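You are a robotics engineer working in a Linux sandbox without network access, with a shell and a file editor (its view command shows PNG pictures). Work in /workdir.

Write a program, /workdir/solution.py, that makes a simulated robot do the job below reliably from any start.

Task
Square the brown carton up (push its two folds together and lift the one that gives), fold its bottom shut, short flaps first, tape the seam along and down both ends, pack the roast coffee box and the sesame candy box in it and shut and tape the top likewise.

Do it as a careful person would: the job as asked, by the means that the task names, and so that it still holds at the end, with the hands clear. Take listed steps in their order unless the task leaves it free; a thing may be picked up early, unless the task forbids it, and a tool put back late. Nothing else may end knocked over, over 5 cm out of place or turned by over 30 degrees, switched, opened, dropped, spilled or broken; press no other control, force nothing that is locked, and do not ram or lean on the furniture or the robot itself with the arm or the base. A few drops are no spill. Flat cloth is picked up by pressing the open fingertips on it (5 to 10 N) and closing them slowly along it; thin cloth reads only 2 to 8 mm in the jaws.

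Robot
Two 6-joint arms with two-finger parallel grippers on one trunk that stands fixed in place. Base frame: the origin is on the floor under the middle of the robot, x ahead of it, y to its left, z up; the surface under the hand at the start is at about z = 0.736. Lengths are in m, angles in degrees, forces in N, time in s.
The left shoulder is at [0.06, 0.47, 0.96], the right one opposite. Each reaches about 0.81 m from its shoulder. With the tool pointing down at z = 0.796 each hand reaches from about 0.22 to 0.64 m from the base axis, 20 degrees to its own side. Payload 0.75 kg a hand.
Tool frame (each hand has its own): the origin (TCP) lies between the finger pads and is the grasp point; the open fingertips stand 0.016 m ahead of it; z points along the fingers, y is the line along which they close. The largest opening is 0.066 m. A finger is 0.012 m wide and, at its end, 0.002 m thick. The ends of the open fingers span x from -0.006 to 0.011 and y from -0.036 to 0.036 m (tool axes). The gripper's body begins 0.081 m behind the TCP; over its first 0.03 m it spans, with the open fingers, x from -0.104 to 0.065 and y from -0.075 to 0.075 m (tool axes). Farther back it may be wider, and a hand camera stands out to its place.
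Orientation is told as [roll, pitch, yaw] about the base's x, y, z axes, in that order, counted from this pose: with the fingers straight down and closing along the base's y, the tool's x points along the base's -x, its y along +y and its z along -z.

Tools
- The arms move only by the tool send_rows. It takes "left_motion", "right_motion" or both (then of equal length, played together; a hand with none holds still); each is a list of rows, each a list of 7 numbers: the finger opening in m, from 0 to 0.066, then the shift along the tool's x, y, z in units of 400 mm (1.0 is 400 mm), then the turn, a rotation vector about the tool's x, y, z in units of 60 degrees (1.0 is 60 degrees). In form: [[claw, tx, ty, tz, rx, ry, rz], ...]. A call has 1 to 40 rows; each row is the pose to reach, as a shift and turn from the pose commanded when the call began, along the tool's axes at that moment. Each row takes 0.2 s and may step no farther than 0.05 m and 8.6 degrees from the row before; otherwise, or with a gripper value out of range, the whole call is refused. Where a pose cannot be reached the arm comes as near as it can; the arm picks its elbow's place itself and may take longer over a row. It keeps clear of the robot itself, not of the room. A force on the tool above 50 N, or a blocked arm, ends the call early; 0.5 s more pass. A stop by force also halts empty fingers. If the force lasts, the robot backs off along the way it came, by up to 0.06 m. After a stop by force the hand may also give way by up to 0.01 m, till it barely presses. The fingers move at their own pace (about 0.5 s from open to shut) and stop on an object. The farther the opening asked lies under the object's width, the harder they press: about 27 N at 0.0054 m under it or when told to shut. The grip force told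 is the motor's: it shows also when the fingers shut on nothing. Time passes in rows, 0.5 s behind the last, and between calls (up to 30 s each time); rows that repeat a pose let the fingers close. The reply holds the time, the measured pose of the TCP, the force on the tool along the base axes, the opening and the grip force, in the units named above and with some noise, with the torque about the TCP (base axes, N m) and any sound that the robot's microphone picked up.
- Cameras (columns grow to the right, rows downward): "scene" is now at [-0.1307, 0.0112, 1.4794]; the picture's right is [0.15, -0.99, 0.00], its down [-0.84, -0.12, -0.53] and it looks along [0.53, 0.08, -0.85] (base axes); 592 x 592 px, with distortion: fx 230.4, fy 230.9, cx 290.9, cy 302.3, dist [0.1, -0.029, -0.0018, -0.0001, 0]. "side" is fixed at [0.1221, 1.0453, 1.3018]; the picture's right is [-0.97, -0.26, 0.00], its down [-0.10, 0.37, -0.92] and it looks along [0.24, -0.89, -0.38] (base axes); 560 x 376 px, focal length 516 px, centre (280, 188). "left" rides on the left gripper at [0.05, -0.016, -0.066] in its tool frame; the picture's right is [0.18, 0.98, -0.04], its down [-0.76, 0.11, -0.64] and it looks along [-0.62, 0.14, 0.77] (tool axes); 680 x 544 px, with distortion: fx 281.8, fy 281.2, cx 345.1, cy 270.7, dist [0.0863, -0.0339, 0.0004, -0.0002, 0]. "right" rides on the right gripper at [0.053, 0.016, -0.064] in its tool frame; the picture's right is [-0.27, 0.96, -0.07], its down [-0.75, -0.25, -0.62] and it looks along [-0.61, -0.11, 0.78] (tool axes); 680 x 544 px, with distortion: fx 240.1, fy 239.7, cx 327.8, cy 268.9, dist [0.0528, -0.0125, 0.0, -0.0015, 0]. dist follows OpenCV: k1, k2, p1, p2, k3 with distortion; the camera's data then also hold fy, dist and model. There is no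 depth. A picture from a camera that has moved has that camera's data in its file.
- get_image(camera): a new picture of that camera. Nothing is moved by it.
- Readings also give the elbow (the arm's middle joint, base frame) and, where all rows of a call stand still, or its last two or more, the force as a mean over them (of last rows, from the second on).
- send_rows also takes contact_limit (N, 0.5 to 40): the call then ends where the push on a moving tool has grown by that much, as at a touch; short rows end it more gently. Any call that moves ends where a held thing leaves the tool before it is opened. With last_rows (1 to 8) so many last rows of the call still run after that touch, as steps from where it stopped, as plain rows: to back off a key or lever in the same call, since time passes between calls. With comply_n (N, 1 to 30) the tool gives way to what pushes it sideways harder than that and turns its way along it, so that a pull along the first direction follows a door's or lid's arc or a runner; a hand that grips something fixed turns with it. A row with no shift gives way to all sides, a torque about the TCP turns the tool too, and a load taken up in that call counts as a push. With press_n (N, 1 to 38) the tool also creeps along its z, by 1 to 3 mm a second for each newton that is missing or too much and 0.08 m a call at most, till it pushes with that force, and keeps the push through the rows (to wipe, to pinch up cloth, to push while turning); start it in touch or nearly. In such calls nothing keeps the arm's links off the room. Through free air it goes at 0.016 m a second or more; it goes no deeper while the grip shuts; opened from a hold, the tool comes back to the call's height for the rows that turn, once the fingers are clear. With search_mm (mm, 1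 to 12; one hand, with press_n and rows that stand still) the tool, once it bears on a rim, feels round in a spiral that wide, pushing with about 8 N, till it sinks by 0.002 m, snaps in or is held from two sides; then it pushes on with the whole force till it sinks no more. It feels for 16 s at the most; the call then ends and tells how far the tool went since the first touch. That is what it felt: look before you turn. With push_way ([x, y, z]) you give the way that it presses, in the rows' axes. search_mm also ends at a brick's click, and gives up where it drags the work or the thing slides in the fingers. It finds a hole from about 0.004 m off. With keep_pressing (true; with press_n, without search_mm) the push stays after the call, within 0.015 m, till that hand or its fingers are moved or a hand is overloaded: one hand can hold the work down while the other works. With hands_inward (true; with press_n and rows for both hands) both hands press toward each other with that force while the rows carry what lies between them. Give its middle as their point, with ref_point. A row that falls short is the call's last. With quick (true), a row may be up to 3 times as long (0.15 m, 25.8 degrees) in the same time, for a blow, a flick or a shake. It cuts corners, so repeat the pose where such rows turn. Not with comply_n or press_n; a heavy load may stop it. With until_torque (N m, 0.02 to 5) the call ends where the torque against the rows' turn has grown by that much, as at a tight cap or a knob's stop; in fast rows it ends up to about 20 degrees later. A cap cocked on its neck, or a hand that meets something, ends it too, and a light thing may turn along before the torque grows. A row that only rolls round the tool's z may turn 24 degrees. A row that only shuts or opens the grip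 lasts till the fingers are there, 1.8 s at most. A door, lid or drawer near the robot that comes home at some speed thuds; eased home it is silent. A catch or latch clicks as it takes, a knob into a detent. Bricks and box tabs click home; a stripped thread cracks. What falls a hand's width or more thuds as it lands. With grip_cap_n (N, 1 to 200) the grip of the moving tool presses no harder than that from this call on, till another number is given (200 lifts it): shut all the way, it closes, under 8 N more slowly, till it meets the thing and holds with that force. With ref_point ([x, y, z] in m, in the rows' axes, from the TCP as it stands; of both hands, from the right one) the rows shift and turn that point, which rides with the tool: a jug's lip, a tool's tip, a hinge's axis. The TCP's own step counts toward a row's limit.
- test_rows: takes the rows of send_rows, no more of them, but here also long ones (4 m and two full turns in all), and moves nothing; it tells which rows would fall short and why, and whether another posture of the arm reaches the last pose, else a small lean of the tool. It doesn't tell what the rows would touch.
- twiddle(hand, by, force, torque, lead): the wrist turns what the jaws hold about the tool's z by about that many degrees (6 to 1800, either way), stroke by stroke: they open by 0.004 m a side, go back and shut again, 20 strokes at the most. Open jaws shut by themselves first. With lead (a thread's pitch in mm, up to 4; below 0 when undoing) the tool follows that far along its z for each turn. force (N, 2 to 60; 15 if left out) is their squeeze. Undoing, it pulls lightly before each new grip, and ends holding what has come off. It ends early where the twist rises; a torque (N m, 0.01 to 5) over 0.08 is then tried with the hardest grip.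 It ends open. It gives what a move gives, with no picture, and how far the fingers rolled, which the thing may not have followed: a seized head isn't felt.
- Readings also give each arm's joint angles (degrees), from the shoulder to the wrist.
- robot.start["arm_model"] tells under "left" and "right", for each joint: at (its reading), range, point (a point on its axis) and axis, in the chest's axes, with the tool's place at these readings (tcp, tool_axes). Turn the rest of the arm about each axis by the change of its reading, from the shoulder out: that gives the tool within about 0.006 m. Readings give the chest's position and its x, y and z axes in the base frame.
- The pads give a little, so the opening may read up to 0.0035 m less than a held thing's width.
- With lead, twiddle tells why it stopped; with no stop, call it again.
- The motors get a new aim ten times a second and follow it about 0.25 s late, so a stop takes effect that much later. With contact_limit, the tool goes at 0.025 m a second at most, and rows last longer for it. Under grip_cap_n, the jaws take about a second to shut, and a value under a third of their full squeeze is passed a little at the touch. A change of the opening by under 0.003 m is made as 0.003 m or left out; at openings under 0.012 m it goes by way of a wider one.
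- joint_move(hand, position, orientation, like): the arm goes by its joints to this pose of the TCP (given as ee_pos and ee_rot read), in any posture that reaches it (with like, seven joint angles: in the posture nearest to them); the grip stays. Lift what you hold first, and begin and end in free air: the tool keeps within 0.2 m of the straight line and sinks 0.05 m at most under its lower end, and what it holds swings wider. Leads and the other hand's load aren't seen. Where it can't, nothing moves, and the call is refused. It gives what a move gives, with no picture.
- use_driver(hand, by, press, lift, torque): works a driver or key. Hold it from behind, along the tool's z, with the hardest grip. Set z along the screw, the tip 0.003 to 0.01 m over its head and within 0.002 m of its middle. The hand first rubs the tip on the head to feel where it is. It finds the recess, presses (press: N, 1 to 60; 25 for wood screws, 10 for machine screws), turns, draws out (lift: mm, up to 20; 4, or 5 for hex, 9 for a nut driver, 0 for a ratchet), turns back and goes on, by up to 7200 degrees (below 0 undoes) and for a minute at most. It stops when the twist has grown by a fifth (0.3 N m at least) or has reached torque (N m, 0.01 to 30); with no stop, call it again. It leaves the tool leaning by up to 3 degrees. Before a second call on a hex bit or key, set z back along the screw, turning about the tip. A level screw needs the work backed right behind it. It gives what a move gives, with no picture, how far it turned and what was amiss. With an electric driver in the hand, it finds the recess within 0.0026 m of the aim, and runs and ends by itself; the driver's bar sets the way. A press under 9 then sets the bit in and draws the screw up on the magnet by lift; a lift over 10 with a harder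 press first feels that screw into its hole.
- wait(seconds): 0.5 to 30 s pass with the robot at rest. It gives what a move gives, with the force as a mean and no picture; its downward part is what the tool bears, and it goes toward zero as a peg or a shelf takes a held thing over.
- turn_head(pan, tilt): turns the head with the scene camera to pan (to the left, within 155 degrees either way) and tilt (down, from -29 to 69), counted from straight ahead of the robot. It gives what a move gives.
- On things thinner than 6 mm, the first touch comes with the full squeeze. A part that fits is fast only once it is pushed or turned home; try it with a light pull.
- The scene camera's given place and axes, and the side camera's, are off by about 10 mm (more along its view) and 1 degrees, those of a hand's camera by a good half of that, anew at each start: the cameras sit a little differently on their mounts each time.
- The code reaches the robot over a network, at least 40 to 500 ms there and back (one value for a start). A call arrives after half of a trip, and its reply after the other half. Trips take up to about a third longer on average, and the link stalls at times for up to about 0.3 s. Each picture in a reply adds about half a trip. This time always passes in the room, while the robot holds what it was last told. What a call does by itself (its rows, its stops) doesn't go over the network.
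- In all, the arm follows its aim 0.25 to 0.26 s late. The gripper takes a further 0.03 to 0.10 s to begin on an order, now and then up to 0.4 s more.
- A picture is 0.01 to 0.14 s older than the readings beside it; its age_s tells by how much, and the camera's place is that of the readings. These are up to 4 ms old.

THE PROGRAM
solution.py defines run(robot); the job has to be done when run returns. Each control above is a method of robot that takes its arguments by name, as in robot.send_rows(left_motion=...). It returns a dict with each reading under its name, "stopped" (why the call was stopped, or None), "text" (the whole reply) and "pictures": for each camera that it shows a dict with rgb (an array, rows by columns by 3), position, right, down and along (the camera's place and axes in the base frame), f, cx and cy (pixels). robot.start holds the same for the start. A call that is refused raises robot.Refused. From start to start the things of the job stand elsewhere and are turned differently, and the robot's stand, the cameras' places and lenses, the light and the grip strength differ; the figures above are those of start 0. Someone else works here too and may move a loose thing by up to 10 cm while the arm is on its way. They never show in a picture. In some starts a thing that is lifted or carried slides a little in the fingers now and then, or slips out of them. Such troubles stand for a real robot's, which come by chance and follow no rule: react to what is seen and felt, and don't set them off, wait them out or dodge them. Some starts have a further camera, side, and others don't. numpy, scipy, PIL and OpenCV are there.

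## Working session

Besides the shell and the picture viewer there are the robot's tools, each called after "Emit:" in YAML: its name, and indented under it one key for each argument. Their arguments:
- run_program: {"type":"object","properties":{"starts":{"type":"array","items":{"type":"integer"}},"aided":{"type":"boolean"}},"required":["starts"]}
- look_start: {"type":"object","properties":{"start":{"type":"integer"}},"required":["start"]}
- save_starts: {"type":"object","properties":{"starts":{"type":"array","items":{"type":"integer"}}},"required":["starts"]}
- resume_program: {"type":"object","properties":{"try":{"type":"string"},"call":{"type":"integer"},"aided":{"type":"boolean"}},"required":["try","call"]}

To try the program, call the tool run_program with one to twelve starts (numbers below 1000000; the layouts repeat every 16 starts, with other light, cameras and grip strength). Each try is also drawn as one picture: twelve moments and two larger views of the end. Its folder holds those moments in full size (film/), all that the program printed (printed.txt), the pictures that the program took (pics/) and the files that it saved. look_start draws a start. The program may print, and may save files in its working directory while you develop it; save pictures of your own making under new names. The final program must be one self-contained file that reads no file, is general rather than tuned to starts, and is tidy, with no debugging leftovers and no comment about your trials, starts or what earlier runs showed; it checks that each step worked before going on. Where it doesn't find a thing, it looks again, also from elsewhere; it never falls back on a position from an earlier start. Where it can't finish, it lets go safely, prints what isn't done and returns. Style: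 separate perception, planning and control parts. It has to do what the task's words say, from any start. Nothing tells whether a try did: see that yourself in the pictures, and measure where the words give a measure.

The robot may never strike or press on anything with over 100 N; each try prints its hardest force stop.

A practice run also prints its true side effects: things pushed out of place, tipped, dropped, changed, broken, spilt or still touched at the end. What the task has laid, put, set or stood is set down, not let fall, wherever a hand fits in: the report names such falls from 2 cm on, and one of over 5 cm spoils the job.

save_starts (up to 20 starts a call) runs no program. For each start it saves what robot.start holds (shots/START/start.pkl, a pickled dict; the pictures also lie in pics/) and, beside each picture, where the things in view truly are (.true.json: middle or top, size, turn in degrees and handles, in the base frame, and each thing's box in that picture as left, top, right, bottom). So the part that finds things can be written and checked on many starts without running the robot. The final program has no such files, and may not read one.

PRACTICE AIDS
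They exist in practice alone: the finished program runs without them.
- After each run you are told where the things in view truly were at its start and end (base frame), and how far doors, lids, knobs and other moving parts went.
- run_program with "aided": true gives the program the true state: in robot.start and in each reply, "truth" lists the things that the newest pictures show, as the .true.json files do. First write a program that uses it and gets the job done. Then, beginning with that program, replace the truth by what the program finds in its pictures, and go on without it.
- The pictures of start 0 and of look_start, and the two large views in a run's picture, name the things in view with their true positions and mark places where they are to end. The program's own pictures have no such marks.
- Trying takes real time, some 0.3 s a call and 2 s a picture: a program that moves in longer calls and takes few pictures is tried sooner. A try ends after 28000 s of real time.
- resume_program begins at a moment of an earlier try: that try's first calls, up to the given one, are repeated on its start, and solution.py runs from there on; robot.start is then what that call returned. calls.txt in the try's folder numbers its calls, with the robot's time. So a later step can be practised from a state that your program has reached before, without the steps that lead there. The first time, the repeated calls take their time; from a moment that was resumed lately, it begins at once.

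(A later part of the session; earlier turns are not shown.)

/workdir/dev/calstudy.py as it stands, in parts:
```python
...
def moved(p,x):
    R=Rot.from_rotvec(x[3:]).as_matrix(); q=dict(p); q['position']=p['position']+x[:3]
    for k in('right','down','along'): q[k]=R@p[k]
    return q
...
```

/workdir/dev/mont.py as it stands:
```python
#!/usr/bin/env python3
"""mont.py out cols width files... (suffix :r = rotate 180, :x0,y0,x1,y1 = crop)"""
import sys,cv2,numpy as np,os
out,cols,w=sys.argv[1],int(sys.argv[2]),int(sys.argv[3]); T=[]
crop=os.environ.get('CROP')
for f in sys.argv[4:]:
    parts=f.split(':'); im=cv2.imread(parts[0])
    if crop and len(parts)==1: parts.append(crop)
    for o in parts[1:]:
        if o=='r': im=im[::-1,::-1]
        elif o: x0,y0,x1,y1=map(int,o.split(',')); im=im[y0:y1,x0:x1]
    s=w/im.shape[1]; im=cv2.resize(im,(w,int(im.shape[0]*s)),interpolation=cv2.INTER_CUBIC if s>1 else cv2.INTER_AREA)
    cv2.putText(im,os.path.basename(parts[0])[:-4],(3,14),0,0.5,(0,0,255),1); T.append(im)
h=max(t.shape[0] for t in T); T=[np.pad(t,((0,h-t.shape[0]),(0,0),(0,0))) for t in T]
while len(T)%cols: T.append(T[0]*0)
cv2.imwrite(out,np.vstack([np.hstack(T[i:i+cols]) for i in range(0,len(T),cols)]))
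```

View /workdir/view/a.png

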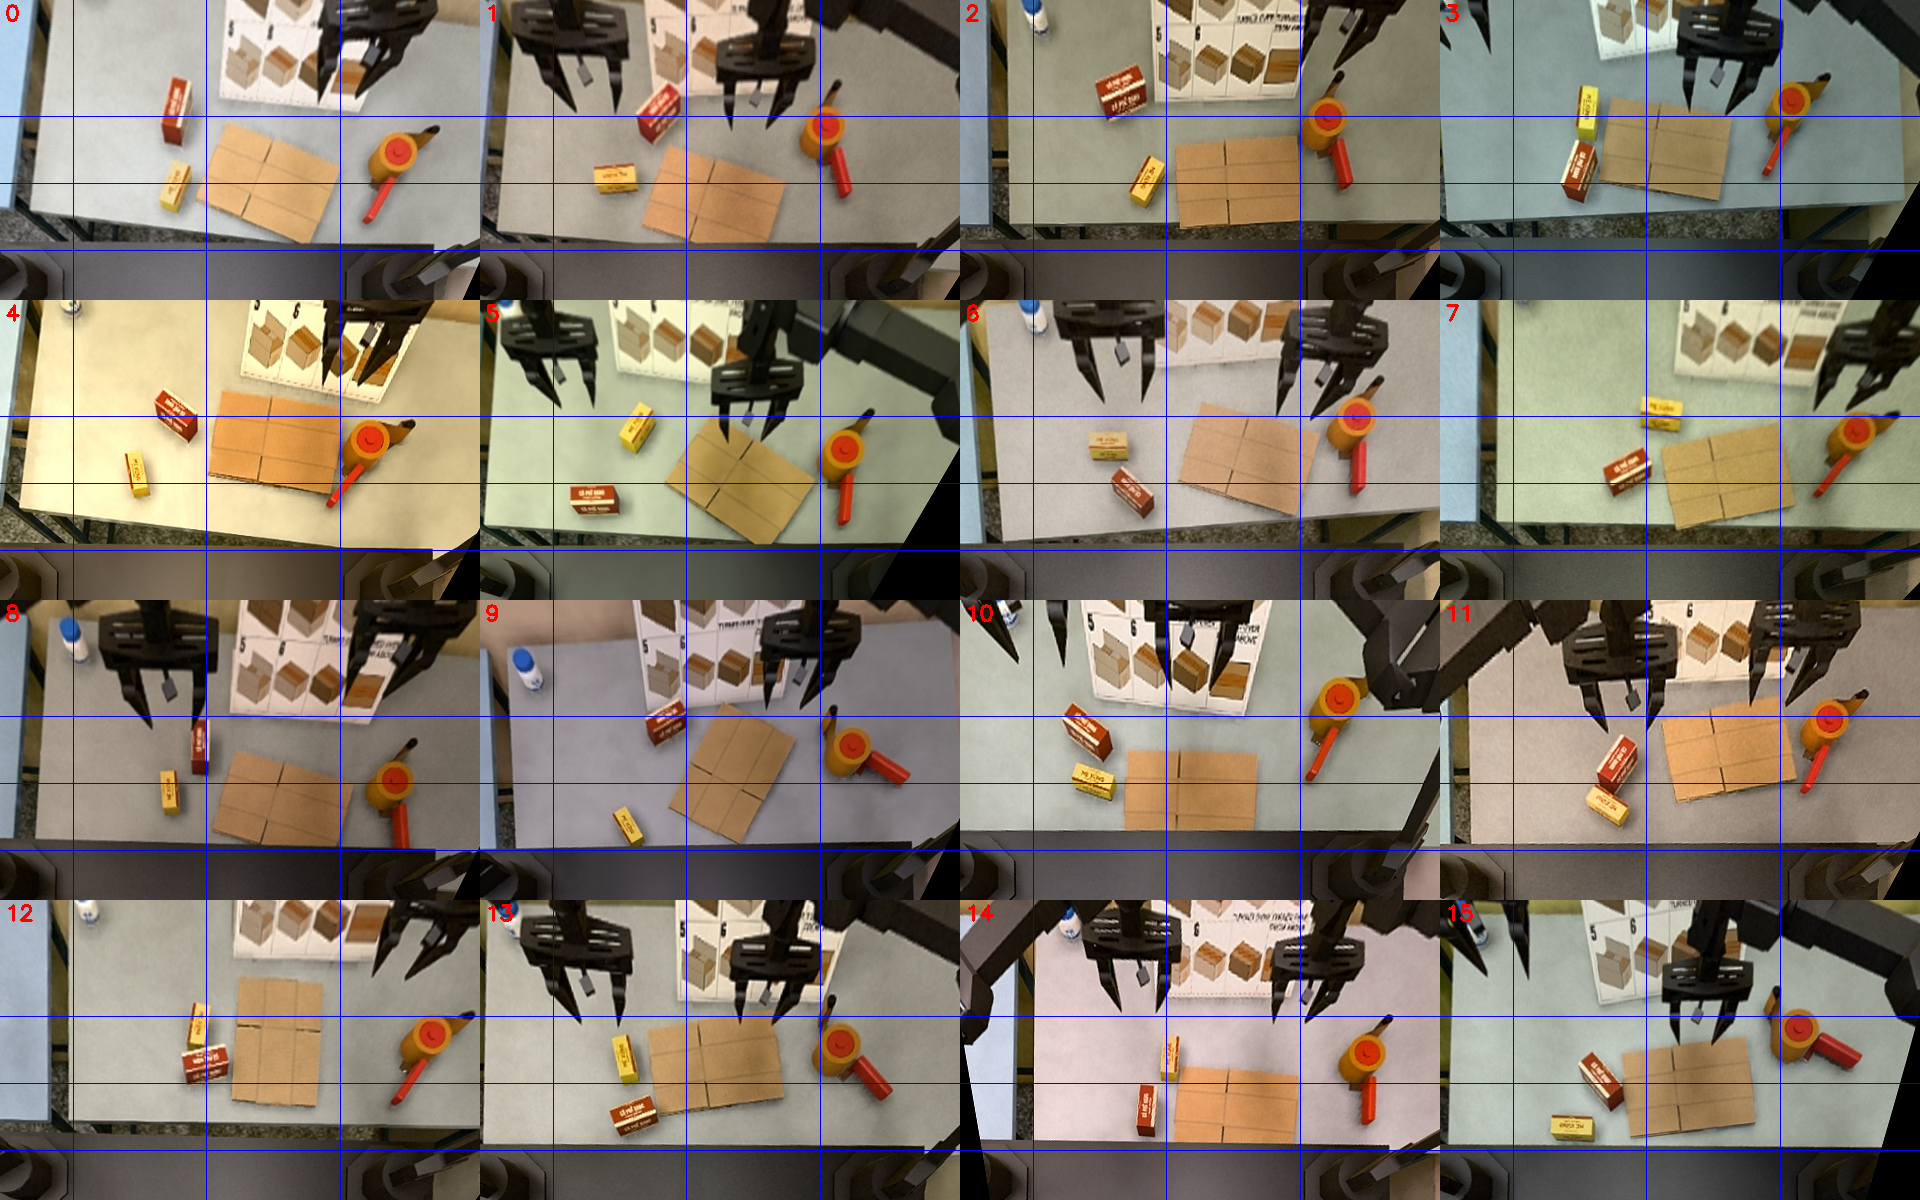

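```bash
cd /workdir
mkdir -p src; cat > src/a_geometry.py <<'E'
import cv2
import numpy as np
from scipy.ndimage import map_coordinates
from scipy.optimize import least_squares
from scipy.spatial.transform import Rotation

# ----------------------------------------------------------------------------
# Geometry: poses are 4x4 matrices, lengths in metres, angles in degrees
# ----------------------------------------------------------------------------

X, Y, Z = np.eye(3)
HANDS = ("left", "right")
TOOL_DOWN = np.diag([-1.0, 1.0, -1.0])


def sin(angle):
    return np.sin(np.radians(angle))


def cos(angle):
    return np.cos(np.radians(angle))


def atan2(y, x):
    return np.degrees(np.arctan2(y, x))


def acos(value):
    return np.degrees(np.arccos(np.clip(value, -1.0, 1.0)))


def wrap(angle, period=360.0):
    return (angle + period / 2) % period - period / 2


def norm(vector):
    return np.linalg.norm(vector, axis=-1)


def unit(vector):
    vector = np.asarray(vector, float)
    return vector / np.maximum(norm(vector)[..., None], 1e-12)


def pose(position=(0, 0, 0), axes=np.eye(3)):
    matrix = np.eye(4)
    matrix[:3, :3] = axes
    matrix[:3, 3] = position
    return matrix


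def shift(x=0.0, y=0.0, z=0.0):
    return pose((x, y, z))


def turn_x(angle):
    c, s = cos(angle), sin(angle)
    return np.array([[1, 0, 0, 0], [0, c, -s, 0], [0, s, c, 0], [0, 0, 0, 1.0]])


def turn_y(angle):
    c, s = cos(angle), sin(angle)
    return np.array([[c, 0, s, 0], [0, 1, 0, 0], [-s, 0, c, 0], [0, 0, 0, 1.0]])


def turn_z(angle):
    c, s = cos(angle), sin(angle)
    return np.array([[c, -s, 0, 0], [s, c, 0, 0], [0, 0, 1, 0], [0, 0, 0, 1.0]])


def twist(values):
    """The pose of a shift (first three values) and a rotation vector (last three)."""
    return pose(values[:3], cv2.Rodrigues(np.radians(np.asarray(values[3:6], float)))[0])


def inverse(matrix):
    axes = matrix[:3, :3].T
    return pose(-axes @ matrix[:3, 3], axes)


def apply(matrix, points):
    return np.asarray(points, float) @ matrix[:3, :3].T + matrix[:3, 3]


def frame(position, z, x=None, y=None):
    """The pose with this z axis whose x (or y) axis is nearest to the given one."""
    z = unit(z)
    if x is None:
        x = unit(np.cross(y, z))
    y = unit(np.cross(z, x))
    return pose(position, np.c_[np.cross(y, z), y, z])


def rotation_between(a, b):
    """The rotation vector, in world axes, that turns pose a into pose b."""
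    return Rotation.from_matrix(b[:3, :3] @ a[:3, :3].T).as_rotvec(degrees=True)


def blend(a, b, share):
    axes = twist(np.r_[0, 0, 0, rotation_between(a, b) * share])[:3, :3] @ a[:3, :3]
    return pose(a[:3, 3] + share * (b[:3, 3] - a[:3, 3]), axes)


def heading(matrix):
    return atan2(matrix[1, 0], matrix[0, 0])


def read_pose(position, angles):
    return pose(position, Rotation.from_euler("xyz", angles, degrees=True).as_matrix() @ TOOL_DOWN)


def told_angles(matrix):
    return Rotation.from_matrix(matrix[:3, :3] @ TOOL_DOWN).as_euler("xyz", degrees=True)


class Failure(Exception):
    """A step of the job could not be done."""


# ----------------------------------------------------------------------------
# Arm model
# ----------------------------------------------------------------------------

class Kinematics:
    """Six-joint arm with a spherical wrist, with the link lengths that the robot tells."""

    FLANGE = pose(axes=[[0, 0, 1], [0, 1, 0], [-1, 0, 0]])

    def __init__(self, model, chest):
        points = np.array(model["point"])
        self.sign = np.sign(model["axis"][0][2])
        self.shoulder = points[1] + np.round(chest, 3)
        self.limits = np.delete(np.array(model["range"]), 2, axis=0)
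        upper = points[3] - points[1]
        self.upper = norm(upper)
        self.crank = atan2(upper @ np.cross(model["axis"][1], Z), upper[2]) - model["at"][1]
        self.fore = norm(points[5] - points[3])
        self.hand = norm(model["tcp"] - points[5])

    def links(self, q):
        """Frames at the shoulder, the elbow, the wrist (before and after its bend) and the tool."""
        shoulder = pose(self.shoulder) @ turn_z(self.sign * q[0]) @ turn_y(q[1] + self.crank - 90)
        elbow = shoulder @ shift(self.upper) @ turn_y(q[2] - self.crank)
        wrist = elbow @ shift(self.fore) @ turn_x(self.sign * q[3])
        bent = wrist @ turn_y(q[4])
        return shoulder, elbow, wrist, bent, bent @ shift(self.hand) @ turn_x(self.sign * q[5]) @ self.FLANGE

    def tool(self, q):
        return self.links(q)[4]

    def solve(self, tool, near=None):
        """Joint angles within their ranges for a tool pose, or None."""
        wrist = tool[:3, 3] - tool[:3, 2] * self.hand - self.shoulder
        span = norm(wrist)
        if span > self.upper + self.fore - 0.002:
            return None
        waist = atan2(wrist[1], wrist[0])
        lift = acos((self.upper ** 2 + span ** 2 - self.fore ** 2) / (2 * self.upper * span))
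        knee = acos((self.upper ** 2 + self.fore ** 2 - span ** 2) / (2 * self.upper * self.fore))
        shoulder = 90 - atan2(wrist[2], norm(wrist[:2])) - lift - self.crank
        elbow = 180 - knee + self.crank
        m = (turn_z(waist) @ turn_y(shoulder + elbow - 90)).T @ tool @ self.FLANGE.T
        roll, bend, spin = atan2(m[1, 0], -m[2, 0]), acos(m[0, 0]), atan2(m[0, 1], m[0, 2])
        options = [np.array([self.sign * waist, shoulder, elbow, wrap(self.sign * (roll + flip)),
                             bend * cos(flip), wrap(self.sign * (spin + flip))]) for flip in (0, 180)]
        if near is not None:
            q = min(options, key=lambda option: np.abs(wrap(option - near)).sum())
        else:
            q = options[0 if abs(roll) < 125 else 1]
        return q if np.all((q > self.limits[:, 0] + 1) & (q < self.limits[:, 1] - 1)) else None

    def joint_axes(self, links):
        shoulder, elbow, wrist, bent, _ = links
        axes = np.array([self.sign * Z, shoulder[:3, 1], shoulder[:3, 1],
                         self.sign * elbow[:3, 0], wrist[:3, 1], self.sign * bent[:3, 0]])
        return axes, np.array([link[:3, 3] for link in (shoulder, shoulder, elbow, wrist, wrist, wrist)])

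    def jacobian(self, q):
        links = self.links(q)
        axes, origins = self.joint_axes(links)
        return np.c_[np.cross(axes, links[4][:3, 3] - origins), axes].T

    def weight_torques(self, q):
        links = self.links(q)
        axes, origins = self.joint_axes(links)
        torques = np.zeros(6)
        for joints, mass, middle in ((2, 0.79, apply(links[0], (0.227, 0, 0))),
                                     (3, 0.73, apply(links[1], (0.187, 0, 0))),
                                     (6, 0.72, apply(links[4], (-0.008, 0, -0.1)))):
            lever = np.cross(middle - origins[:joints], -9.81 * mass * Z)
            torques[:joints] += (lever * axes[:joints]).sum(axis=1)
        return torques
E
cat > dev/ctl.py <<'E'
"""experimental control layer"""
import sys; sys.path.insert(0,'/workdir/src')
from a_geometry import *
import pickle
np.set_printoptions(precision=3,suppress=True,linewidth=200)
class Arm:
    def __init__(s,name,start,cal):
        s.name=name; s.kin=Kinematics(start['arm_model'][name],start['chest position'])
        s.trunk=cal['trunk']; s.off=cal[name]['off']; s.camfix=cal[name]['cam']
        s.sag=np.array([0,0.16,0.22,0.8,0.4,0]); s.fric=np.array([.2,.7,.5,.1,.1,.37]); s.way=np.zeros(6)
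        s.read(start); s.cmd=s.kin.tool(s.q); s.qc=s.q.copy(); s.qa=s.q.copy(); s.grip=min(0.066,start[name+'_finger_gap']); s.bias=np.zeros(6)
    def read(s,r):
        n=s.name; qr=np.delete(r[n+'_joint angles'],2); s.q=qr
        s.gap=r[n+'_finger_gap']; s.force=np.array(r[n+'_ft_force']); s.torque=np.array(r[n+'_ft_torque'])
    def true(s,q): return s.trunk@s.kin.tool(q+s.off)
    @property
    def pose(s): return s.true(s.q)
    @property
    def aim(s): return s.true(s.qa)
    def solve(s,T,near=None):
        q=s.kin.solve(inverse(s.trunk)@T,None if near is None else near+s.off)
        if q is None: raise Failure(f'{s.name} cannot reach {T[:3,3]} z={T[:3,2]}')
        return q-s.off
class Rig:
    def __init__(s,robot,cal,start=None):
        s.robot=robot; s.arms={h:Arm(h,start or robot.start,cal) for h in HANDS}; s.L=s.arms['left']; s.R=s.arms['right']; s.log=[]; s.n=0; s.truth=robot.start.get('truth')
    def save(s,name,**extra):
        pickle.dump((s.arms,s.n,extra),open(f'state_{name}.pkl','wb')); print('SAVED',name,'call',s.n)
    def load(s,f):
        s.arms,s.n,extra=pickle.load(open(f,'rb')); s.L=s.arms['left']; s.R=s.arms['right']; return extra
    def call(s,name,**kw):
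        r=getattr(s.robot,name)(**kw); s.n+=1; s.truth=r.get('truth')
        if 'left_ee_pos' in r:
            for a in s.arms.values(): a.read(r); s.log.append((s.n,a.name,a.qc.copy(),a.qa.copy(),a.q.copy(),a.way.copy(),a.force,a.torque))
            ex={k:v for k,v in r.items() if not k.startswith(('left_','right_','chest','head','left joints','right joints')) and k not in('text','time_s','truth','pictures') and v}
            if ex: print('  !',s.n,ex)
        return r
    def pic(s,*cams):
        return [s.call('get_image',camera=c)['pictures'][c] for c in cams]
    def wait(s,t=0.5): return s.call('wait',seconds=t)
    def thing(s,name):
        t=[t for t in s.truth if t['name']==name]; return t[0] if t else None
    def angles(s): return ' '.join(f"{''.join(w[0] for w in t['name'].split()[2:])}={t['now']:.0f}" for t in sorted(s.truth,key=lambda t:t['name']) if 'now' in t)
    def jump(s,h,T,near=None):
        a=s.arms[h]; q=a.solve(T,near); way=np.where(abs(q-a.qa)>0.05,np.sign(q-a.qa),a.way); qc=q-a.sag*a.kin.weight_torques(q)+a.fric*way+a.bias; C=a.kin.tool(qc)
        a.qa,a.qc,a.way,a.cmd=q,qc,way,C
        return s.call('joint_move',hand=h,position=C[:3,3].tolist(),orientation=told_angles(C).tolist(),like=np.insert(qc,2,0).tolist())
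    def play(s,paths,**kw):
        """paths: hand -> list of (pose, grip), one per row"""
        n=max(len(p) for p in paths.values()); plan={}
        for h,p in paths.items():
            a=s.arms[h]; p=list(p)+[p[-1]]*(n-len(p)); q=a.qa; way=a.way; out=[]
            for T,g in p:
                q2=a.solve(T,q); way=np.clip(way+(q2-q)/0.15,-1,1); q=q2
                out.append((q,q-a.sag*a.kin.weight_torques(q)+a.fric*way+a.bias,way,g))
            plan[h]=out
        for i in range(0,n,40):
            rows={}
            for h,out in plan.items():
                a=s.arms[h]; inv=inverse(a.cmd); R=[]
                for q,qc,way,g in out[i:i+40]:
                    C=a.kin.tool(qc); d=inv@C
                    R.append([float(g)]+(d[:3,3]/0.4).tolist()+(Rotation.from_matrix(d[:3,:3]).as_rotvec(degrees=True)/60).tolist())
                rows[h+'_motion']=R; a.qa,a.qc,a.way,a.cmd,a.grip=q,qc,way,C,g
            r=s.call('send_rows',**rows,**kw)
            if r['stopped']:
                for h in plan:
                    a=s.arms[h]; a.qa=a.q.copy(); s.jump(h,a.pose,a.q)
                return r
        return r
    def seg(s,A,B,speed=0.15,turn=25):
        return max(1,int(np.ceil(max(norm(B[:3,3]-A[:3,3])/(speed*0.2),norm(rotation_between(A,B))/(turn*0.2))-1e-6)))
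    def go(s,left=None,right=None,speed=0.15,turn=25,lg=None,rg=None,hold=0,**kw):
        W={h:(w if isinstance(w,list) else [w]) for h,w in(('left',left),('right',right)) if w is not None}
        G={'left':lg,'right':rg}
        for h in HANDS:
            if G[h] is not None and h not in W: W[h]=[s.arms[h].aim]
        n=max(len(w) for w in W.values()); W={h:[s.arms[h].aim]+w+[w[-1]]*(n-len(w)) for h,w in W.items()}; P={h:[] for h in W}
        for i in range(n):
            k=max(s.seg(w[i],w[i+1],speed,turn) for w in W.values())
            for h,w in W.items(): P[h]+=[(blend(w[i],w[i+1],(j+1)/k),s.arms[h].grip if G[h] is None else G[h]) for j in range(k)]
        return s.play({h:p+[p[-1]]*hold for h,p in P.items()},**kw)
    def tell(s,tag=''):
        print(tag,s.n,'|',' | '.join(f"{h[0]} p{a.pose[:3,3]} e{((a.pose-a.aim)[:3,3]*1e3).round(0)} F{a.force.round(0)} g{a.gap*1e3:.1f}" for h,a in s.arms.items()),'|',s.angles())
def tip(p,z,x=None,y=None): return frame(p,z,x,y)@shift(0,0,-0.016)
E
cat > dev/mkcal.py <<'E'
from calstudy import *
sys.path.insert(0,'/workdir/src'); import a_geometry as G
for d,k in(('../runs/004_start1',1),('../runs/004_start13',13)):
  s,log=pickle.load(open(d+'/cal.pkl','rb')); x,sd,o,Rc=pickle.load(open(d+'/ba.pkl','rb'))
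  K={h:G.Kinematics(s['arm_model'][h],s['chest position']) for h in G.HANDS}; dat=[]; M={}
  for h in G.HANDS:
    p0=s['pictures'][h]; M[h]=G.inverse(G.read_pose(s[h+'_ee_pos'],s[h+'_ee_rot']))@G.pose(p0['position'],axes(p0)); print(vars(K[h]).__repr__()[-140:])
  for l,xx,ss in zip(log,x,sd):
    h=l['h']; p=l['r']['pictures'][h]; q=K[h].solve(G.pose(p['position'],axes(p))@G.inverse(M[h]),l['qc']); m=moved(p,xx)
    dat.append((h,q,G.pose(m['position'],axes(m)),0.12*D/max(ss[3:].max(),0.12*D)))
  def cal(v): return dict(trunk=G.shift(0,0,.96)@G.twist(np.r_[v[:3]*1e-3,v[3:6]])@G.shift(0,0,-.96),**{h:dict(off=u[:6],cam=M[h]@G.twist(np.r_[u[6:9]*1e-3,u[9:]])) for h,u in(('left',v[6:18]),('right',v[18:30]))})
  def res(v):
    c=cal(v); out=[]
    for h,q,T,w in dat:
        C=c['trunk']@K[h].tool(q+c[h]['off'])@c[h]['cam']; out+=list(w*(C-T)[:3,3]*1e3)+list(w*5*G.rotation_between(C,T))
    return np.r_[out,v*np.r_[[.02]*6,([.05]*6+[.02]*3+[.15]*3)*2]]
  r=least_squares(res,np.zeros(30),loss='soft_l1'); print(r.x.round(2),r.fun.std())
  pickle.dump(cal(r.x),open(f'cal{k}.pkl','wb'))
E
cd dev; python3 mkcal.py; cd ..
cat > solution.py <<'E'
import sys; sys.path.insert(0,'/workdir/dev')
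from ctl import *
def run(robot):
    g=Rig(robot,pickle.load(open('/workdir/dev/cal1.pkl','rb'))); zt=0.7427
    try:
        C=shift(0.3551,-0.0093,zt)@turn_z(-108.6)@shift(0.075)   # flat centre, x toward right fold
        G=shift(0.36,-0.085,zt)@turn_z(-90)
        def press(C,h,z):
            s=1 if h=='right' else -1
            return C@tip((s*0.12,0,z),(-s*0.35,0.15,-1),y=s*Y)
        g.jump('left',press(C,'left',0.08)); g.jump('right',press(C,'right',0.08)); g.pic('scene'); g.tell('above')
        for z in(0.02,0.012,0.008,0.004): g.go(press(C,'left',z-0.004),press(C,'right',z),speed=0.08); g.tell(f'z{z}')
        g.go([press(blend(C,G,t),'left',0.0) for t in(.3,.6,1)],[press(blend(C,G,t),'right',0.004) for t in(.3,.6,1)],speed=0.05); g.tell('dragged'); print(g.thing('brown carton'))
        g.go(press(G,'left',0.04),press(G,'right',0.04)); g.pic('scene'); g.tell('up'); print(g.thing('brown carton'))
        g.save('placed')
        def L(u,z): return G@tip((u,0,z),(0.3,0,-1),y=-Y)
        def R(u,z,t=0.0): return G@tip((u,0,z),(-t,0,-1),y=Y)
        g.go([L(-0.205,0.04),L(-0.205,0.003)],[R(0.21,0.04),R(0.21,0.003)],speed=0.08); g.tell('beside'); g.pic('left','right')
        g.go(L(-0.193,0.003),R(0.193,0.003),speed=0.03); g.tell('near')
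        g.go(right=R(0.186,0.003),speed=0.03); g.tell('touch')
        for th in(5,10,15,20,30,40,50,60):
            g.go(right=R(0.035+0.15*cos(th)+0.004*sin(th),max(0.003,0.15*sin(th)-0.003)),speed=0.04); g.tell(f'th{th}')
            if th in(20,60): g.pic('scene','side','right','left')
    finally: pickle.dump(g.log,open('log.pkl','wb'))
E
```

```text
3058251297719008), 'crank': np.float64(11.217193963670917), 'fore': np.float64(0.30002341575283753), 'hand': np.float64(0.1997502941174305)}
587835817527204), 'crank': np.float64(11.222610757220135), 'fore': np.float64(0.30001521628077465), 'hand': np.float64(0.19976613827173012)}
[ 2.69  0.13  2.43  0.17  0.63 -0.32  0.47 -0.34 -0.19 -2.11  1.25  1.67 -1.73 -5.24  5.93  0.38 -0.19 -0.31  0.26 -0.37 -0.33 -0.27  0.67 -1.64  3.3   6.29
  8.04 -0.95  0.25 -0.06] 0.37497955397803795
3058470696279433), 'crank': np.float64(11.22740837469085), 'fore': np.float64(0.30004859606403755), 'hand': np.float64(0.19975452435426835)}
.3058698252525084), 'crank': np.float64(11.232742418920648), 'fore': np.float64(0.2999686816986067), 'hand': np.float64(0.1997613325946741)}
[ 1.17  3.31 -0.14  0.14 -0.15 -1.51 -1.66  0.05  0.07  0.86  3.61 -1.51 -1.93 -0.6   3.18 -0.31 -0.13  0.14  0.87 -0.02  0.2   0.84 -3.03 -0.78 -5.59 -0.65
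 -4.8  -0.47  0.29  0.22] 0.49462351518187087
```

Emit:
run_program:
  starts: [1]
  aided: true

```text
start 1: the program crashed; ended at 6 s after 5 calls; force stops 0; side effects: gift carton back is still touched; gift carton left is still touched; picture: runs/005_start1/film.png
truly, at the start (base frame, m): brown carton middle [0.355, -0.009, 0.745], turned -109.0 degrees; roast coffee box middle [0.574, 0.076, 0.774], turned 138.0 degrees; brown carton inside top [0.313, 0.005, 0.821], turned -109.0 degrees; sesame candy box middle [0.395, 0.201, 0.764], turned 95.0 degrees; brown carton back wall middle [0.307, -0.152, 0.754], turned to 178.0 degrees (shut 90.0, open 0.0); brown carton back top flap middle [0.392, -0.18, 0.754], turned to 0.0 degrees (shut 90.0, open 0.0); brown carton back bottom flap middle [0.223, -0.123, 0.754], turned to 0.0 degrees (shut 90.0, open 0.0); brown carton front top flap middle [0.439, -0.038, 0.745], turned to 0.0 degrees (shut 90.0, open 0.0); brown carton left wall middle [0.366, 0.024, 0.751], turned to 2.0 degrees (shut 90.0, open 0.0); brown carton front bottom flap middle [0.271, 0.019, 0.745], turned to 0.0 degrees (shut 90.0, open 0.0); brown carton left top flap middle [0.447, -0.003, 0.751], turned to 0.0 degrees (shut 90.0, open 0.0); brown carton left bottom flap middle [0.286, 0.051, 0.751], turned to 0.0 degrees (shut 90.0, open 0.0); red tape gun middle [0.488, -0.407, 0.772], turned 14.0 degrees
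truly, at the end (base frame, m): brown carton middle [0.356, -0.01, 0.745], turned -109.0 degrees; roast coffee box middle [0.574, 0.076, 0.774], turned 138.0 degrees; brown carton inside top [0.313, 0.005, 0.822], turned -109.0 degrees; sesame candy box middle [0.395, 0.201, 0.764], turned 95.0 degrees; brown carton left wall middle [0.367, 0.024, 0.752], turned to 2.0 degrees (shut 90.0, open 0.0); brown carton back wall middle [0.308, -0.152, 0.754], turned to 178.0 degrees (shut 90.0, open 0.0); brown carton left bottom flap middle [0.286, 0.051, 0.752], turned to 0.0 degrees (shut 90.0, open 0.0); brown carton left top flap middle [0.447, -0.004, 0.752], turned to 0.0 degrees (shut 90.0, open 0.0); brown carton back bottom flap middle [0.223, -0.123, 0.754], turned to 0.0 degrees (shut 90.0, open 0.0); brown carton back top flap middle [0.392, -0.18, 0.754], turned to 0.0 degrees (shut 90.0, open 0.0); brown carton front bottom flap middle [0.271, 0.019, 0.745], turned to 0.0 degrees (shut 90.0, open 0.0); brown carton front top flap middle [0.44, -0.038, 0.745], turned to 0.0 degrees (shut 90.0, open 0.0); red tape gun middle [0.488, -0.407, 0.772], turned 14.0 degrees; carton leaflet middle [0.757, -0.111, 0.876], turned -88.0 degrees
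truly, parts that move: brown carton back wall turns from 90 (shut) to 0 (open) degrees: 178 at the start, 178 to 178 on the way, 178 at the end; brown carton back top flap turns from 90 (shut) to 0 (open) degrees: 0 at the start, 0 to 0 on the way, 0 at the end; brown carton back bottom flap turns from 90 (shut) to 0 (open) degrees: 0 at the start, 0 to 0 on the way, 0 at the end; brown carton front top flap turns from 90 (shut) to 0 (open) degrees: 0 at the start, 0 to 0 on the way, 0 at the end; brown carton left wall turns from 90 (shut) to 0 (open) degrees: 2 at the start, 2 to 2 on the way, 2 at the end; brown carton front bottom flap turns from 90 (shut) to 0 (open) degrees: 0 at the start, 0 to 0 on the way, 0 at the end; brown carton left top flap turns from 90 (shut) to 0 (open) degrees: 0 at the start, 0 to 0 on the way, 0 at the end; brown carton left bottom flap turns from 90 (shut) to 0 (open) degrees: 0 at the start, 0 to 0 on the way, 0 at the end
above 3 | l p[0.369 0.038 0.839] e[-0. -1.  2.] F[ 2. -1.  2.] g66.0 | r p[ 0.29  -0.198  0.839] e[1. 1. 2.] F[ 3.  3. -1.] g66.0 | bbf=0 btf=0 bw=178 fbf=0 ftf=0 lbf=0 ltf=0 lw=2
z0.02 4 | l p[0.37  0.038 0.776] e[ 1. -1.  3.] F[ 1. -1.  3.] g66.0 | r p[ 0.289 -0.198  0.777] e[ 0.  1. -1.] F[0. 0. 4.] g66.0 | bbf=0 btf=0 bw=178 fbf=0 ftf=0 lbf=0 ltf=0 lw=2
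z0.012 5 | l p[0.372 0.038 0.775] e[ 3. -1. 10.] F[-4.  5. 13.] g66.0 | r p[ 0.292 -0.196  0.776] e[3. 2. 7.] F[-5. -6. 23.] g66.0 | bbf=0 btf=0 bw=178 fbf=0 ftf=0 lbf=0 ltf=0 lw=2
Traceback (most recent call last):
  File "solution.py", line 12, in run
    for z in(0.02,0.012,0.008,0.004): g.go(press(C,'left',z-0.004),press(C,'right',z),speed=0.08); g.tell(f'z{z}')
                                      ~~~~^^^^^^^^^^^^^^^^^^^^^^^^^^^^^^^^^^^^^^^^^^^^^^^^^^^^^^^
  File "/workdir/dev/ctl.py", line 82, in go
    return s.play({h:p+[p[-1]]*hold for h,p in P.items()},**kw)
           ~~~~~~^^^^^^^^^^^^^^^^^^^^^^^^^^^^^^^^^^^^^^^^^^^^^^
  File "/workdir/dev/ctl.py", line 54, in play
    q2=a.solve(T,q); way=np.clip(way+(q2-q)/0.15,-1,1); q=q2
  File "/workdir/dev/ctl.py", line 22, in solve
    if q is None: raise Failure(f'{s.name} cannot reach {T[:3,3]} z={T[:3,2]}')
                  ^^^^^^^^^^^^^^^^^^^^^^^^^^^^^^^^^^^^^^^^^^^^^^^^^^^^^^^^^^^^^
a_geometry.Failure: right cannot reach [ 0.289 -0.198  0.766] z=[ 0.237  0.265 -0.935]
```

```bash
cd /workdir; sed -i 's|(-s\*0.35,0.15,-1),y=s\*Y)|(-s*0.35,0.0,-1),x=s*X)|; s|(0.3,0,-1),y=-Y)|(0.3,0,-1),x=-X)|; s|(-t,0,-1),y=Y)|(-t,0,-1),x=X)|; s|for z in(0.02,0.012,0.008,0.004)|for z in(0.02,0.014,0.011)|; s|.left.,0.0) for|"left",0.007) for|; s|.right.,0.004) for|"right",0.011) for|' solution.py
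```

```text
(no output)
```

Emit:
run_program:
  starts: [1]
  aided: true

```text
start 1: the program ran to its end; ended at 26 s after 30 calls; force stops 0; side effects: gift carton is still touched; picture: runs/006_start1/film.png
truly, at the start (base frame, m): brown carton middle [0.355, -0.009, 0.745], turned -109.0 degrees; roast coffee box middle [0.574, 0.076, 0.774], turned 138.0 degrees; brown carton inside top [0.313, 0.005, 0.821], turned -109.0 degrees; sesame candy box middle [0.395, 0.201, 0.764], turned 95.0 degrees; brown carton back wall middle [0.307, -0.152, 0.754], turned to 178.0 degrees (shut 90.0, open 0.0); brown carton back top flap middle [0.392, -0.18, 0.754], turned to 0.0 degrees (shut 90.0, open 0.0); brown carton back bottom flap middle [0.223, -0.123, 0.754], turned to 0.0 degrees (shut 90.0, open 0.0); brown carton front top flap middle [0.439, -0.038, 0.745], turned to 0.0 degrees (shut 90.0, open 0.0); brown carton left wall middle [0.366, 0.024, 0.751], turned to 2.0 degrees (shut 90.0, open 0.0); brown carton front bottom flap middle [0.271, 0.019, 0.745], turned to 0.0 degrees (shut 90.0, open 0.0); brown carton left top flap middle [0.447, -0.003, 0.751], turned to 0.0 degrees (shut 90.0, open 0.0); brown carton left bottom flap middle [0.286, 0.051, 0.751], turned to 0.0 degrees (shut 90.0, open 0.0); red tape gun middle [0.488, -0.407, 0.772], turned 14.0 degrees
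truly, at the end (base frame, m): brown carton middle [0.358, -0.005, 0.745], turned -91.0 degrees; roast coffee box middle [0.574, 0.076, 0.774], turned 138.0 degrees; brown carton inside top [0.313, -0.004, 0.821], turned -91.0 degrees; sesame candy box middle [0.395, 0.205, 0.764], turned 95.0 degrees; brown carton left wall middle [0.358, 0.03, 0.751], turned to 2.0 degrees (shut 90.0, open 0.0); brown carton left top flap middle [0.443, 0.029, 0.751], turned to 0.0 degrees (shut 90.0, open 0.0); brown carton left bottom flap middle [0.273, 0.032, 0.751], turned to 0.0 degrees (shut 90.0, open 0.0); brown carton back wall middle [0.355, -0.155, 0.754], turned to 178.0 degrees (shut 90.0, open 0.0); brown carton front top flap middle [0.447, -0.006, 0.745], turned to 0.0 degrees (shut 90.0, open 0.0); brown carton front bottom flap middle [0.269, -0.003, 0.745], turned to 0.0 degrees (shut 90.0, open 0.0); brown carton back top flap middle [0.444, -0.156, 0.754], turned to 0.0 degrees (shut 90.0, open 0.0); brown carton back bottom flap middle [0.266, -0.153, 0.754], turned to 0.0 degrees (shut 90.0, open 0.0); red tape gun middle [0.488, -0.407, 0.772], turned 14.0 degrees; carton leaflet middle [0.757, -0.111, 0.876], turned -88.0 degrees
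truly, parts that move: brown carton back wall turns from 90 (shut) to 0 (open) degrees: 178 at the start, 178 to 178 on the way, 178 at the end; brown carton back top flap turns from 90 (shut) to 0 (open) degrees: 0 at the start, 0 to 0 on the way, 0 at the end; brown carton back bottom flap turns from 90 (shut) to 0 (open) degrees: 0 at the start, 0 to 0 on the way, 0 at the end; brown carton front top flap turns from 90 (shut) to 0 (open) degrees: 0 at the start, 0 to 0 on the way, 0 at the end; brown carton left wall turns from 90 (shut) to 0 (open) degrees: 2 at the start, 2 to 2 on the way, 2 at the end; brown carton front bottom flap turns from 90 (shut) to 0 (open) degrees: 0 at the start, 0 to 0 on the way, 0 at the end; brown carton left top flap turns from 90 (shut) to 0 (open) degrees: 0 at the start, 0 to 0 on the way, 0 at the end; brown carton left bottom flap turns from 90 (shut) to 0 (open) degrees: 0 at the start, 0 to 0 on the way, 0 at the end
-91.0, 'tilt': 0, 'foot_top_z': [0.743, 0.747]}
up 9 | l p[0.361 0.04  0.797] e[ 1. -0. -1.] F[ 2. -2. -2.] g66.0 | r p[ 0.361 -0.211  0.799] e[ 1. -1.  1.] F[-1. -1. -4.] g66.0 | bbf=0 btf=0 bw=178 fbf=0 ftf=0 lbf=0 ltf=0 lw=2
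{'name': 'brown carton', 'centre': [0.357, -0.01, 0.745], 'size': [0.22, 0.101, 0.004], 'yaw': -91.0, 'tilt': 0, 'foot_top_z': [0.743, 0.746]}
SAVED placed call 9
beside 10 | l p[0.36  0.123 0.764] e[ 0. -2.  3.] F[-4.  3.  9.] g66.0 | r p[ 0.359 -0.296  0.761] e[-1. -1. -1.] F[1. 1. 2.] g66.0 | bbf=0 btf=0 bw=178 fbf=0 ftf=0 lbf=0 ltf=0 lw=2
near 13 | l p[0.365 0.116 0.764] e[5. 4. 3.] F[-4.  7.  6.] g66.0 | r p[ 0.36  -0.278  0.761] e[ 0. -0. -0.] F[-3. -3.  1.] g66.0 | bbf=0 btf=0 bw=178 fbf=0 ftf=0 lbf=0 ltf=0 lw=2 rtf=-0 rw=2
touch 14 | l p[0.364 0.115 0.763] e[4. 2. 2.] F[-2.  5.  5.] g66.0 | r p[ 0.361 -0.272  0.761] e[ 1. -1. -1.] F[-3. -3.  2.] g66.0 | bbf=0 btf=0 bw=178 fbf=0 ftf=0 lbf=0 ltf=0 lw=2 rtf=-0 rw=2
th5 15 | l p[0.364 0.115 0.763] e[4. 2. 2.] F[-3.  6.  5.] g66.0 | r p[ 0.362 -0.269  0.77 ] e[2. 1. 1.] F[ 1.  1. -3.] g66.0 | bbf=0 btf=0 bw=178 fbf=0 ftf=0 lbf=0 ltf=0 lw=2 rtf=-0 rw=2
th10 16 | l p[0.364 0.114 0.764] e[4. 2. 3.] F[-3.  6.  5.] g66.0 | r p[ 0.362 -0.268  0.783] e[2. 1. 1.] F[-1. -1. -2.] g66.0 | bbf=0 btf=0 bw=178 fbf=0 ftf=0 lbf=0 ltf=0 lw=2 rtf=-0 rw=2
th15 17 | l p[0.363 0.114 0.764] e[3. 1. 3.] F[-3.  5.  5.] g66.0 | r p[ 0.361 -0.266  0.796] e[1. 0. 1.] F[-1. -2. -4.] g66.0 | bbf=0 btf=0 bw=178 fbf=0 ftf=0 lbf=0 ltf=0 lw=2 rtf=-0 rw=2
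th20 18 | l p[0.363 0.114 0.764] e[3. 1. 3.] F[-3.  4.  4.] g66.0 | r p[ 0.361 -0.262  0.808] e[1. 1. 1.] F[-0. -1. -3.] g66.0 | bbf=0 btf=0 bw=178 fbf=0 ftf=0 lbf=0 ltf=0 lw=2 rtf=-0 rw=2
th30 23 | l p[0.363 0.114 0.764] e[3. 1. 3.] F[-3.  5.  4.] g66.0 | r p[ 0.36  -0.251  0.832] e[0. 1. 1.] F[-1.  0. -4.] g66.0 | bbf=0 btf=0 bw=178 fbf=0 ftf=0 lbf=0 ltf=0 lw=2 rbf=-0 rtf=-0 rw=2
th40 24 | l p[0.363 0.114 0.764] e[3. 1. 3.] F[-3.  5.  4.] g66.0 | r p[ 0.361 -0.237  0.853] e[1. 1. 1.] F[-1. -2. -4.] g66.0 | bbf=0 btf=0 bw=178 fbf=0 ftf=0 lbf=0 ltf=0 lw=2 rbf=-0 rtf=-0 rw=2
th50 25 | l p[0.363 0.114 0.764] e[3. 1. 3.] F[-3.  4.  4.] g66.0 | r p[ 0.361 -0.219  0.872] e[1. 0. 1.] F[ 1.  0. -2.] g66.0 | bbf=0 btf=0 bw=178 fbf=0 ftf=0 lbf=0 ltf=0 lw=2 rbf=-0 rtf=-0 rw=2
th60 26 | l p[0.364 0.114 0.764] e[4. 1. 3.] F[-3.  4.  4.] g66.0 | r p[ 0.361 -0.199  0.885] e[ 1. -1. -0.] F[-4. -3. -0.] g66.0 | bbf=0 btf=0 bw=178 fbf=0 ftf=0 lbf=0 ltf=0 lw=2 rbf=-0 rtf=-0 rw=2
```

```bash
cd /workdir; head -7 runs/006_start1/printed.txt | cut -c1-200; P=runs/006_start1/pics; ls $P | grep png | tr '\n' ' '; dev/mont.py view/a.png 2 600 $(ls $P/*_left.png | tail -3 | head -2| sed 's/$/:r/') $(ls $P/*_right.png | tail -3 | head -1| sed 's/$/:r/') $(ls $P/*_side.png | tail -1)
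```

```text
above 3 | l p[0.371 0.038 0.839] e[ 0. -1.  1.] F[ 1. -0.  2.] g66.0 | r p[ 0.292 -0.198  0.839] e[0. 1. 1.] F[ 4.  5. -2.] g66.0 | bbf=0 btf=0 bw=178 fbf=0 ftf=0 lbf=0 ltf=0 lw=2
z0.02 4 | l p[0.372 0.038 0.775] e[ 1. -1.  2.] F[ 1. -2.  3.] g66.0 | r p[ 0.29  -0.199  0.777] e[-1.  0. -1.] F[1. 1. 2.] g66.0 | bbf=0 btf=0 bw=178 fbf=0 ftf=0 lbf=0 ltf=0 lw=2
z0.014 5 | l p[0.372 0.037 0.774] e[ 1. -1.  6.] F[-0.  1.  8.] g66.0 | r p[ 0.292 -0.198  0.774] e[1. 1. 2.] F[-2. -4. 13.] g66.0 | bbf=0 btf=0 bw=178 fbf=0 ftf=0 lbf=0 ltf=0 lw=2
z0.011 6 | l p[0.373 0.037 0.774] e[ 2. -1.  9.] F[-5.  6. 13.] g66.0 | r p[ 0.293 -0.198  0.774] e[2. 2. 5.] F[-4. -6. 20.] g66.0 | bbf=0 btf=0 bw=178 fbf=0 ftf=0 lbf=0 ltf=0 lw=2
dragged 7 | l p[0.363 0.037 0.773] e[ 3. -3.  8.] F[ 4. -3.  3.] g66.0 | r p[ 0.358 -0.205  0.774] e[-2.  5.  5.] F[-7. -2. 10.] g66.0 | bbf=0 btf=0 bw=178 fbf=0 ftf=0 lbf=0 ltf=0 lw=2
{'name': 'brown carton', 'centre': [0.357, -0.01, 0.745], 'size': [0.22, 0.101, 0.004], 'yaw': -91.0, 'tilt': 0, 'foot_top_z': [0.743, 0.747]}
up 9 | l p[0.361 0.04  0.797] e[ 1. -0. -1.] F[ 2. -2. -2.] g66.0 | r p[ 0.361 -0.211  0.799] e[ 1. -1.  1.] F[-1. -1. -4.] g66.0 | bbf=0 btf=0 bw=178 fbf=0 ftf=0 lbf=0 ltf=0 lw=2
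000_left.png 000_right.png 000_scene.png 000_side.png 003_scene.png 010_scene.png 012_left.png 013_right.png 021_scene.png 022_side.png 023_right.png 024_left.png 030_scene.png 031_side.png 032_right.png 033_left.png 
```

View /workdir/view/a.png

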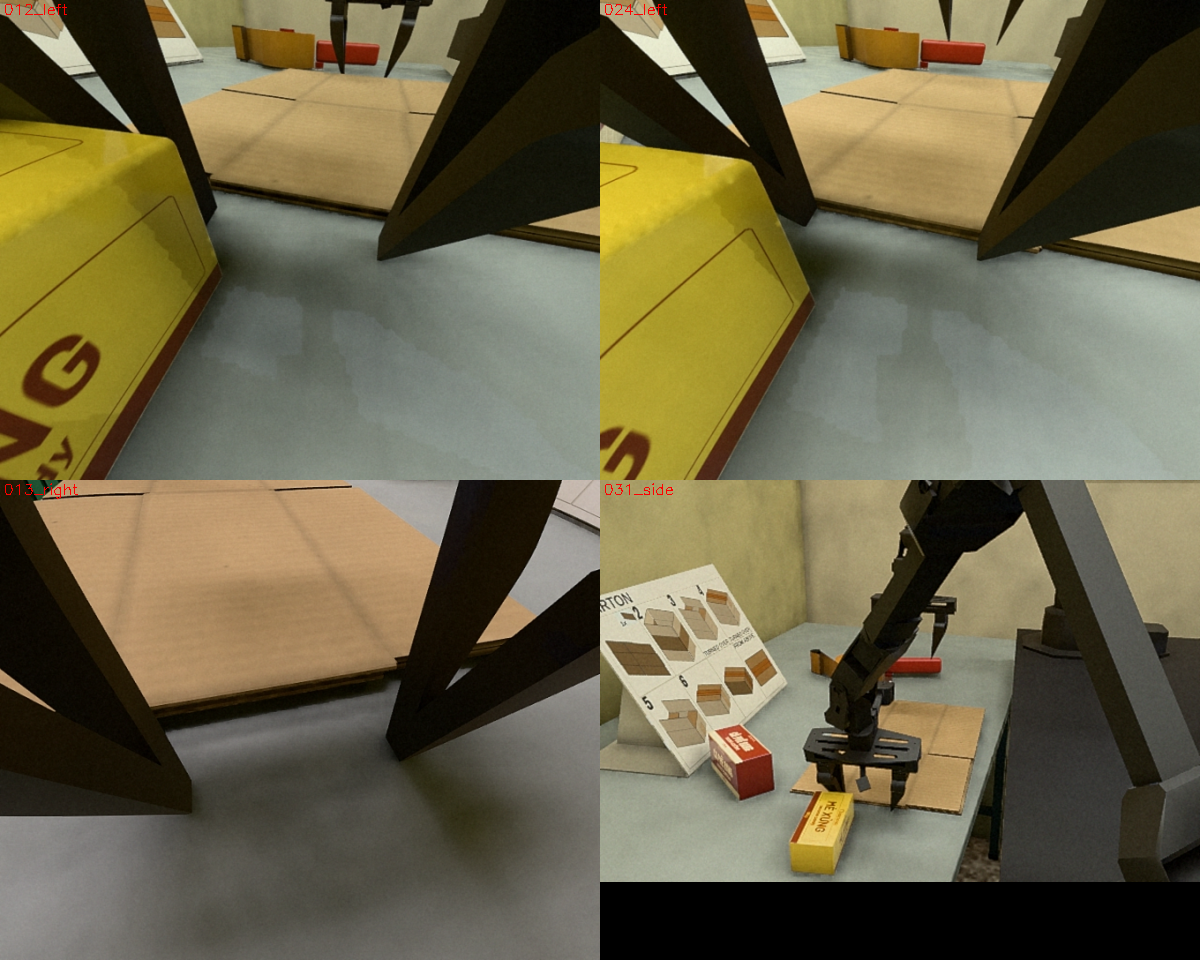

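```bash
cd /workdir; cat > solution.py <<'E'
import sys; sys.path.insert(0,'/workdir/dev')
from ctl import *
def run(robot):
    g=Rig(robot,pickle.load(open('/workdir/dev/cal1.pkl','rb'))); zt=0.7427
    try:
        C=shift(0.3551,-0.0093,zt)@turn_z(-108.6)@shift(0.075)   # flat centre, x toward right fold
        G=shift(0.36,-0.12,zt)@turn_z(-90)
        def press(C,h,z):
            s=1 if h=='right' else -1
            return C@tip((s*0.12,0,z),(-s*0.35,0,-1),x=s*X)
        g.jump('left',press(C,'left',0.08)); g.jump('right',press(C,'right',0.08))
        g.go(press(C,'left',0.009),press(C,'right',0.013),speed=0.08)
        g.go([press(blend(C,G,t),'left',0.009) for t in(.3,.6,1)],[press(blend(C,G,t),'right',0.013) for t in(.3,.6,1)],speed=0.05)
        g.go(press(G,'left',0.04),press(G,'right',0.04)); g.pic('scene'); t=g.thing('brown carton'); print(t)
        G=shift(*t['centre'][:2],zt)@turn_z(t['yaw'])@shift(0.075)
        def L(u,z): return G@tip((u,0,z),(0.3,0,-1),x=-X)
        def R(u,z,t=0.0): return G@tip((u,0,z),(-t,0,-1),x=X)
        g.go([L(-0.205,0.04),L(-0.205,0.005)],[R(0.21,0.04),R(0.21,0.003)],speed=0.08); g.tell('beside')
        g.save('beside',G=G)
        for d in(0,0.003,0.006,0.009):
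            g.go(L(-0.19+d,0.005),R(0.19-d,0.003),speed=0.03); g.tell(f'd{d}')
        g.pic('left','right')
        for th in(5,10,20,30,40,50,60):
            g.go(right=R(0.031+0.15*cos(th)+0.004*sin(th),max(0.003,0.15*sin(th)-0.003)),speed=0.04); g.tell(f'th{th}')
            if th in(20,60): g.pic('scene','side','right','left')
    finally: pickle.dump(g.log,open('log.pkl','wb'))
E
```

```text
(no output)
```

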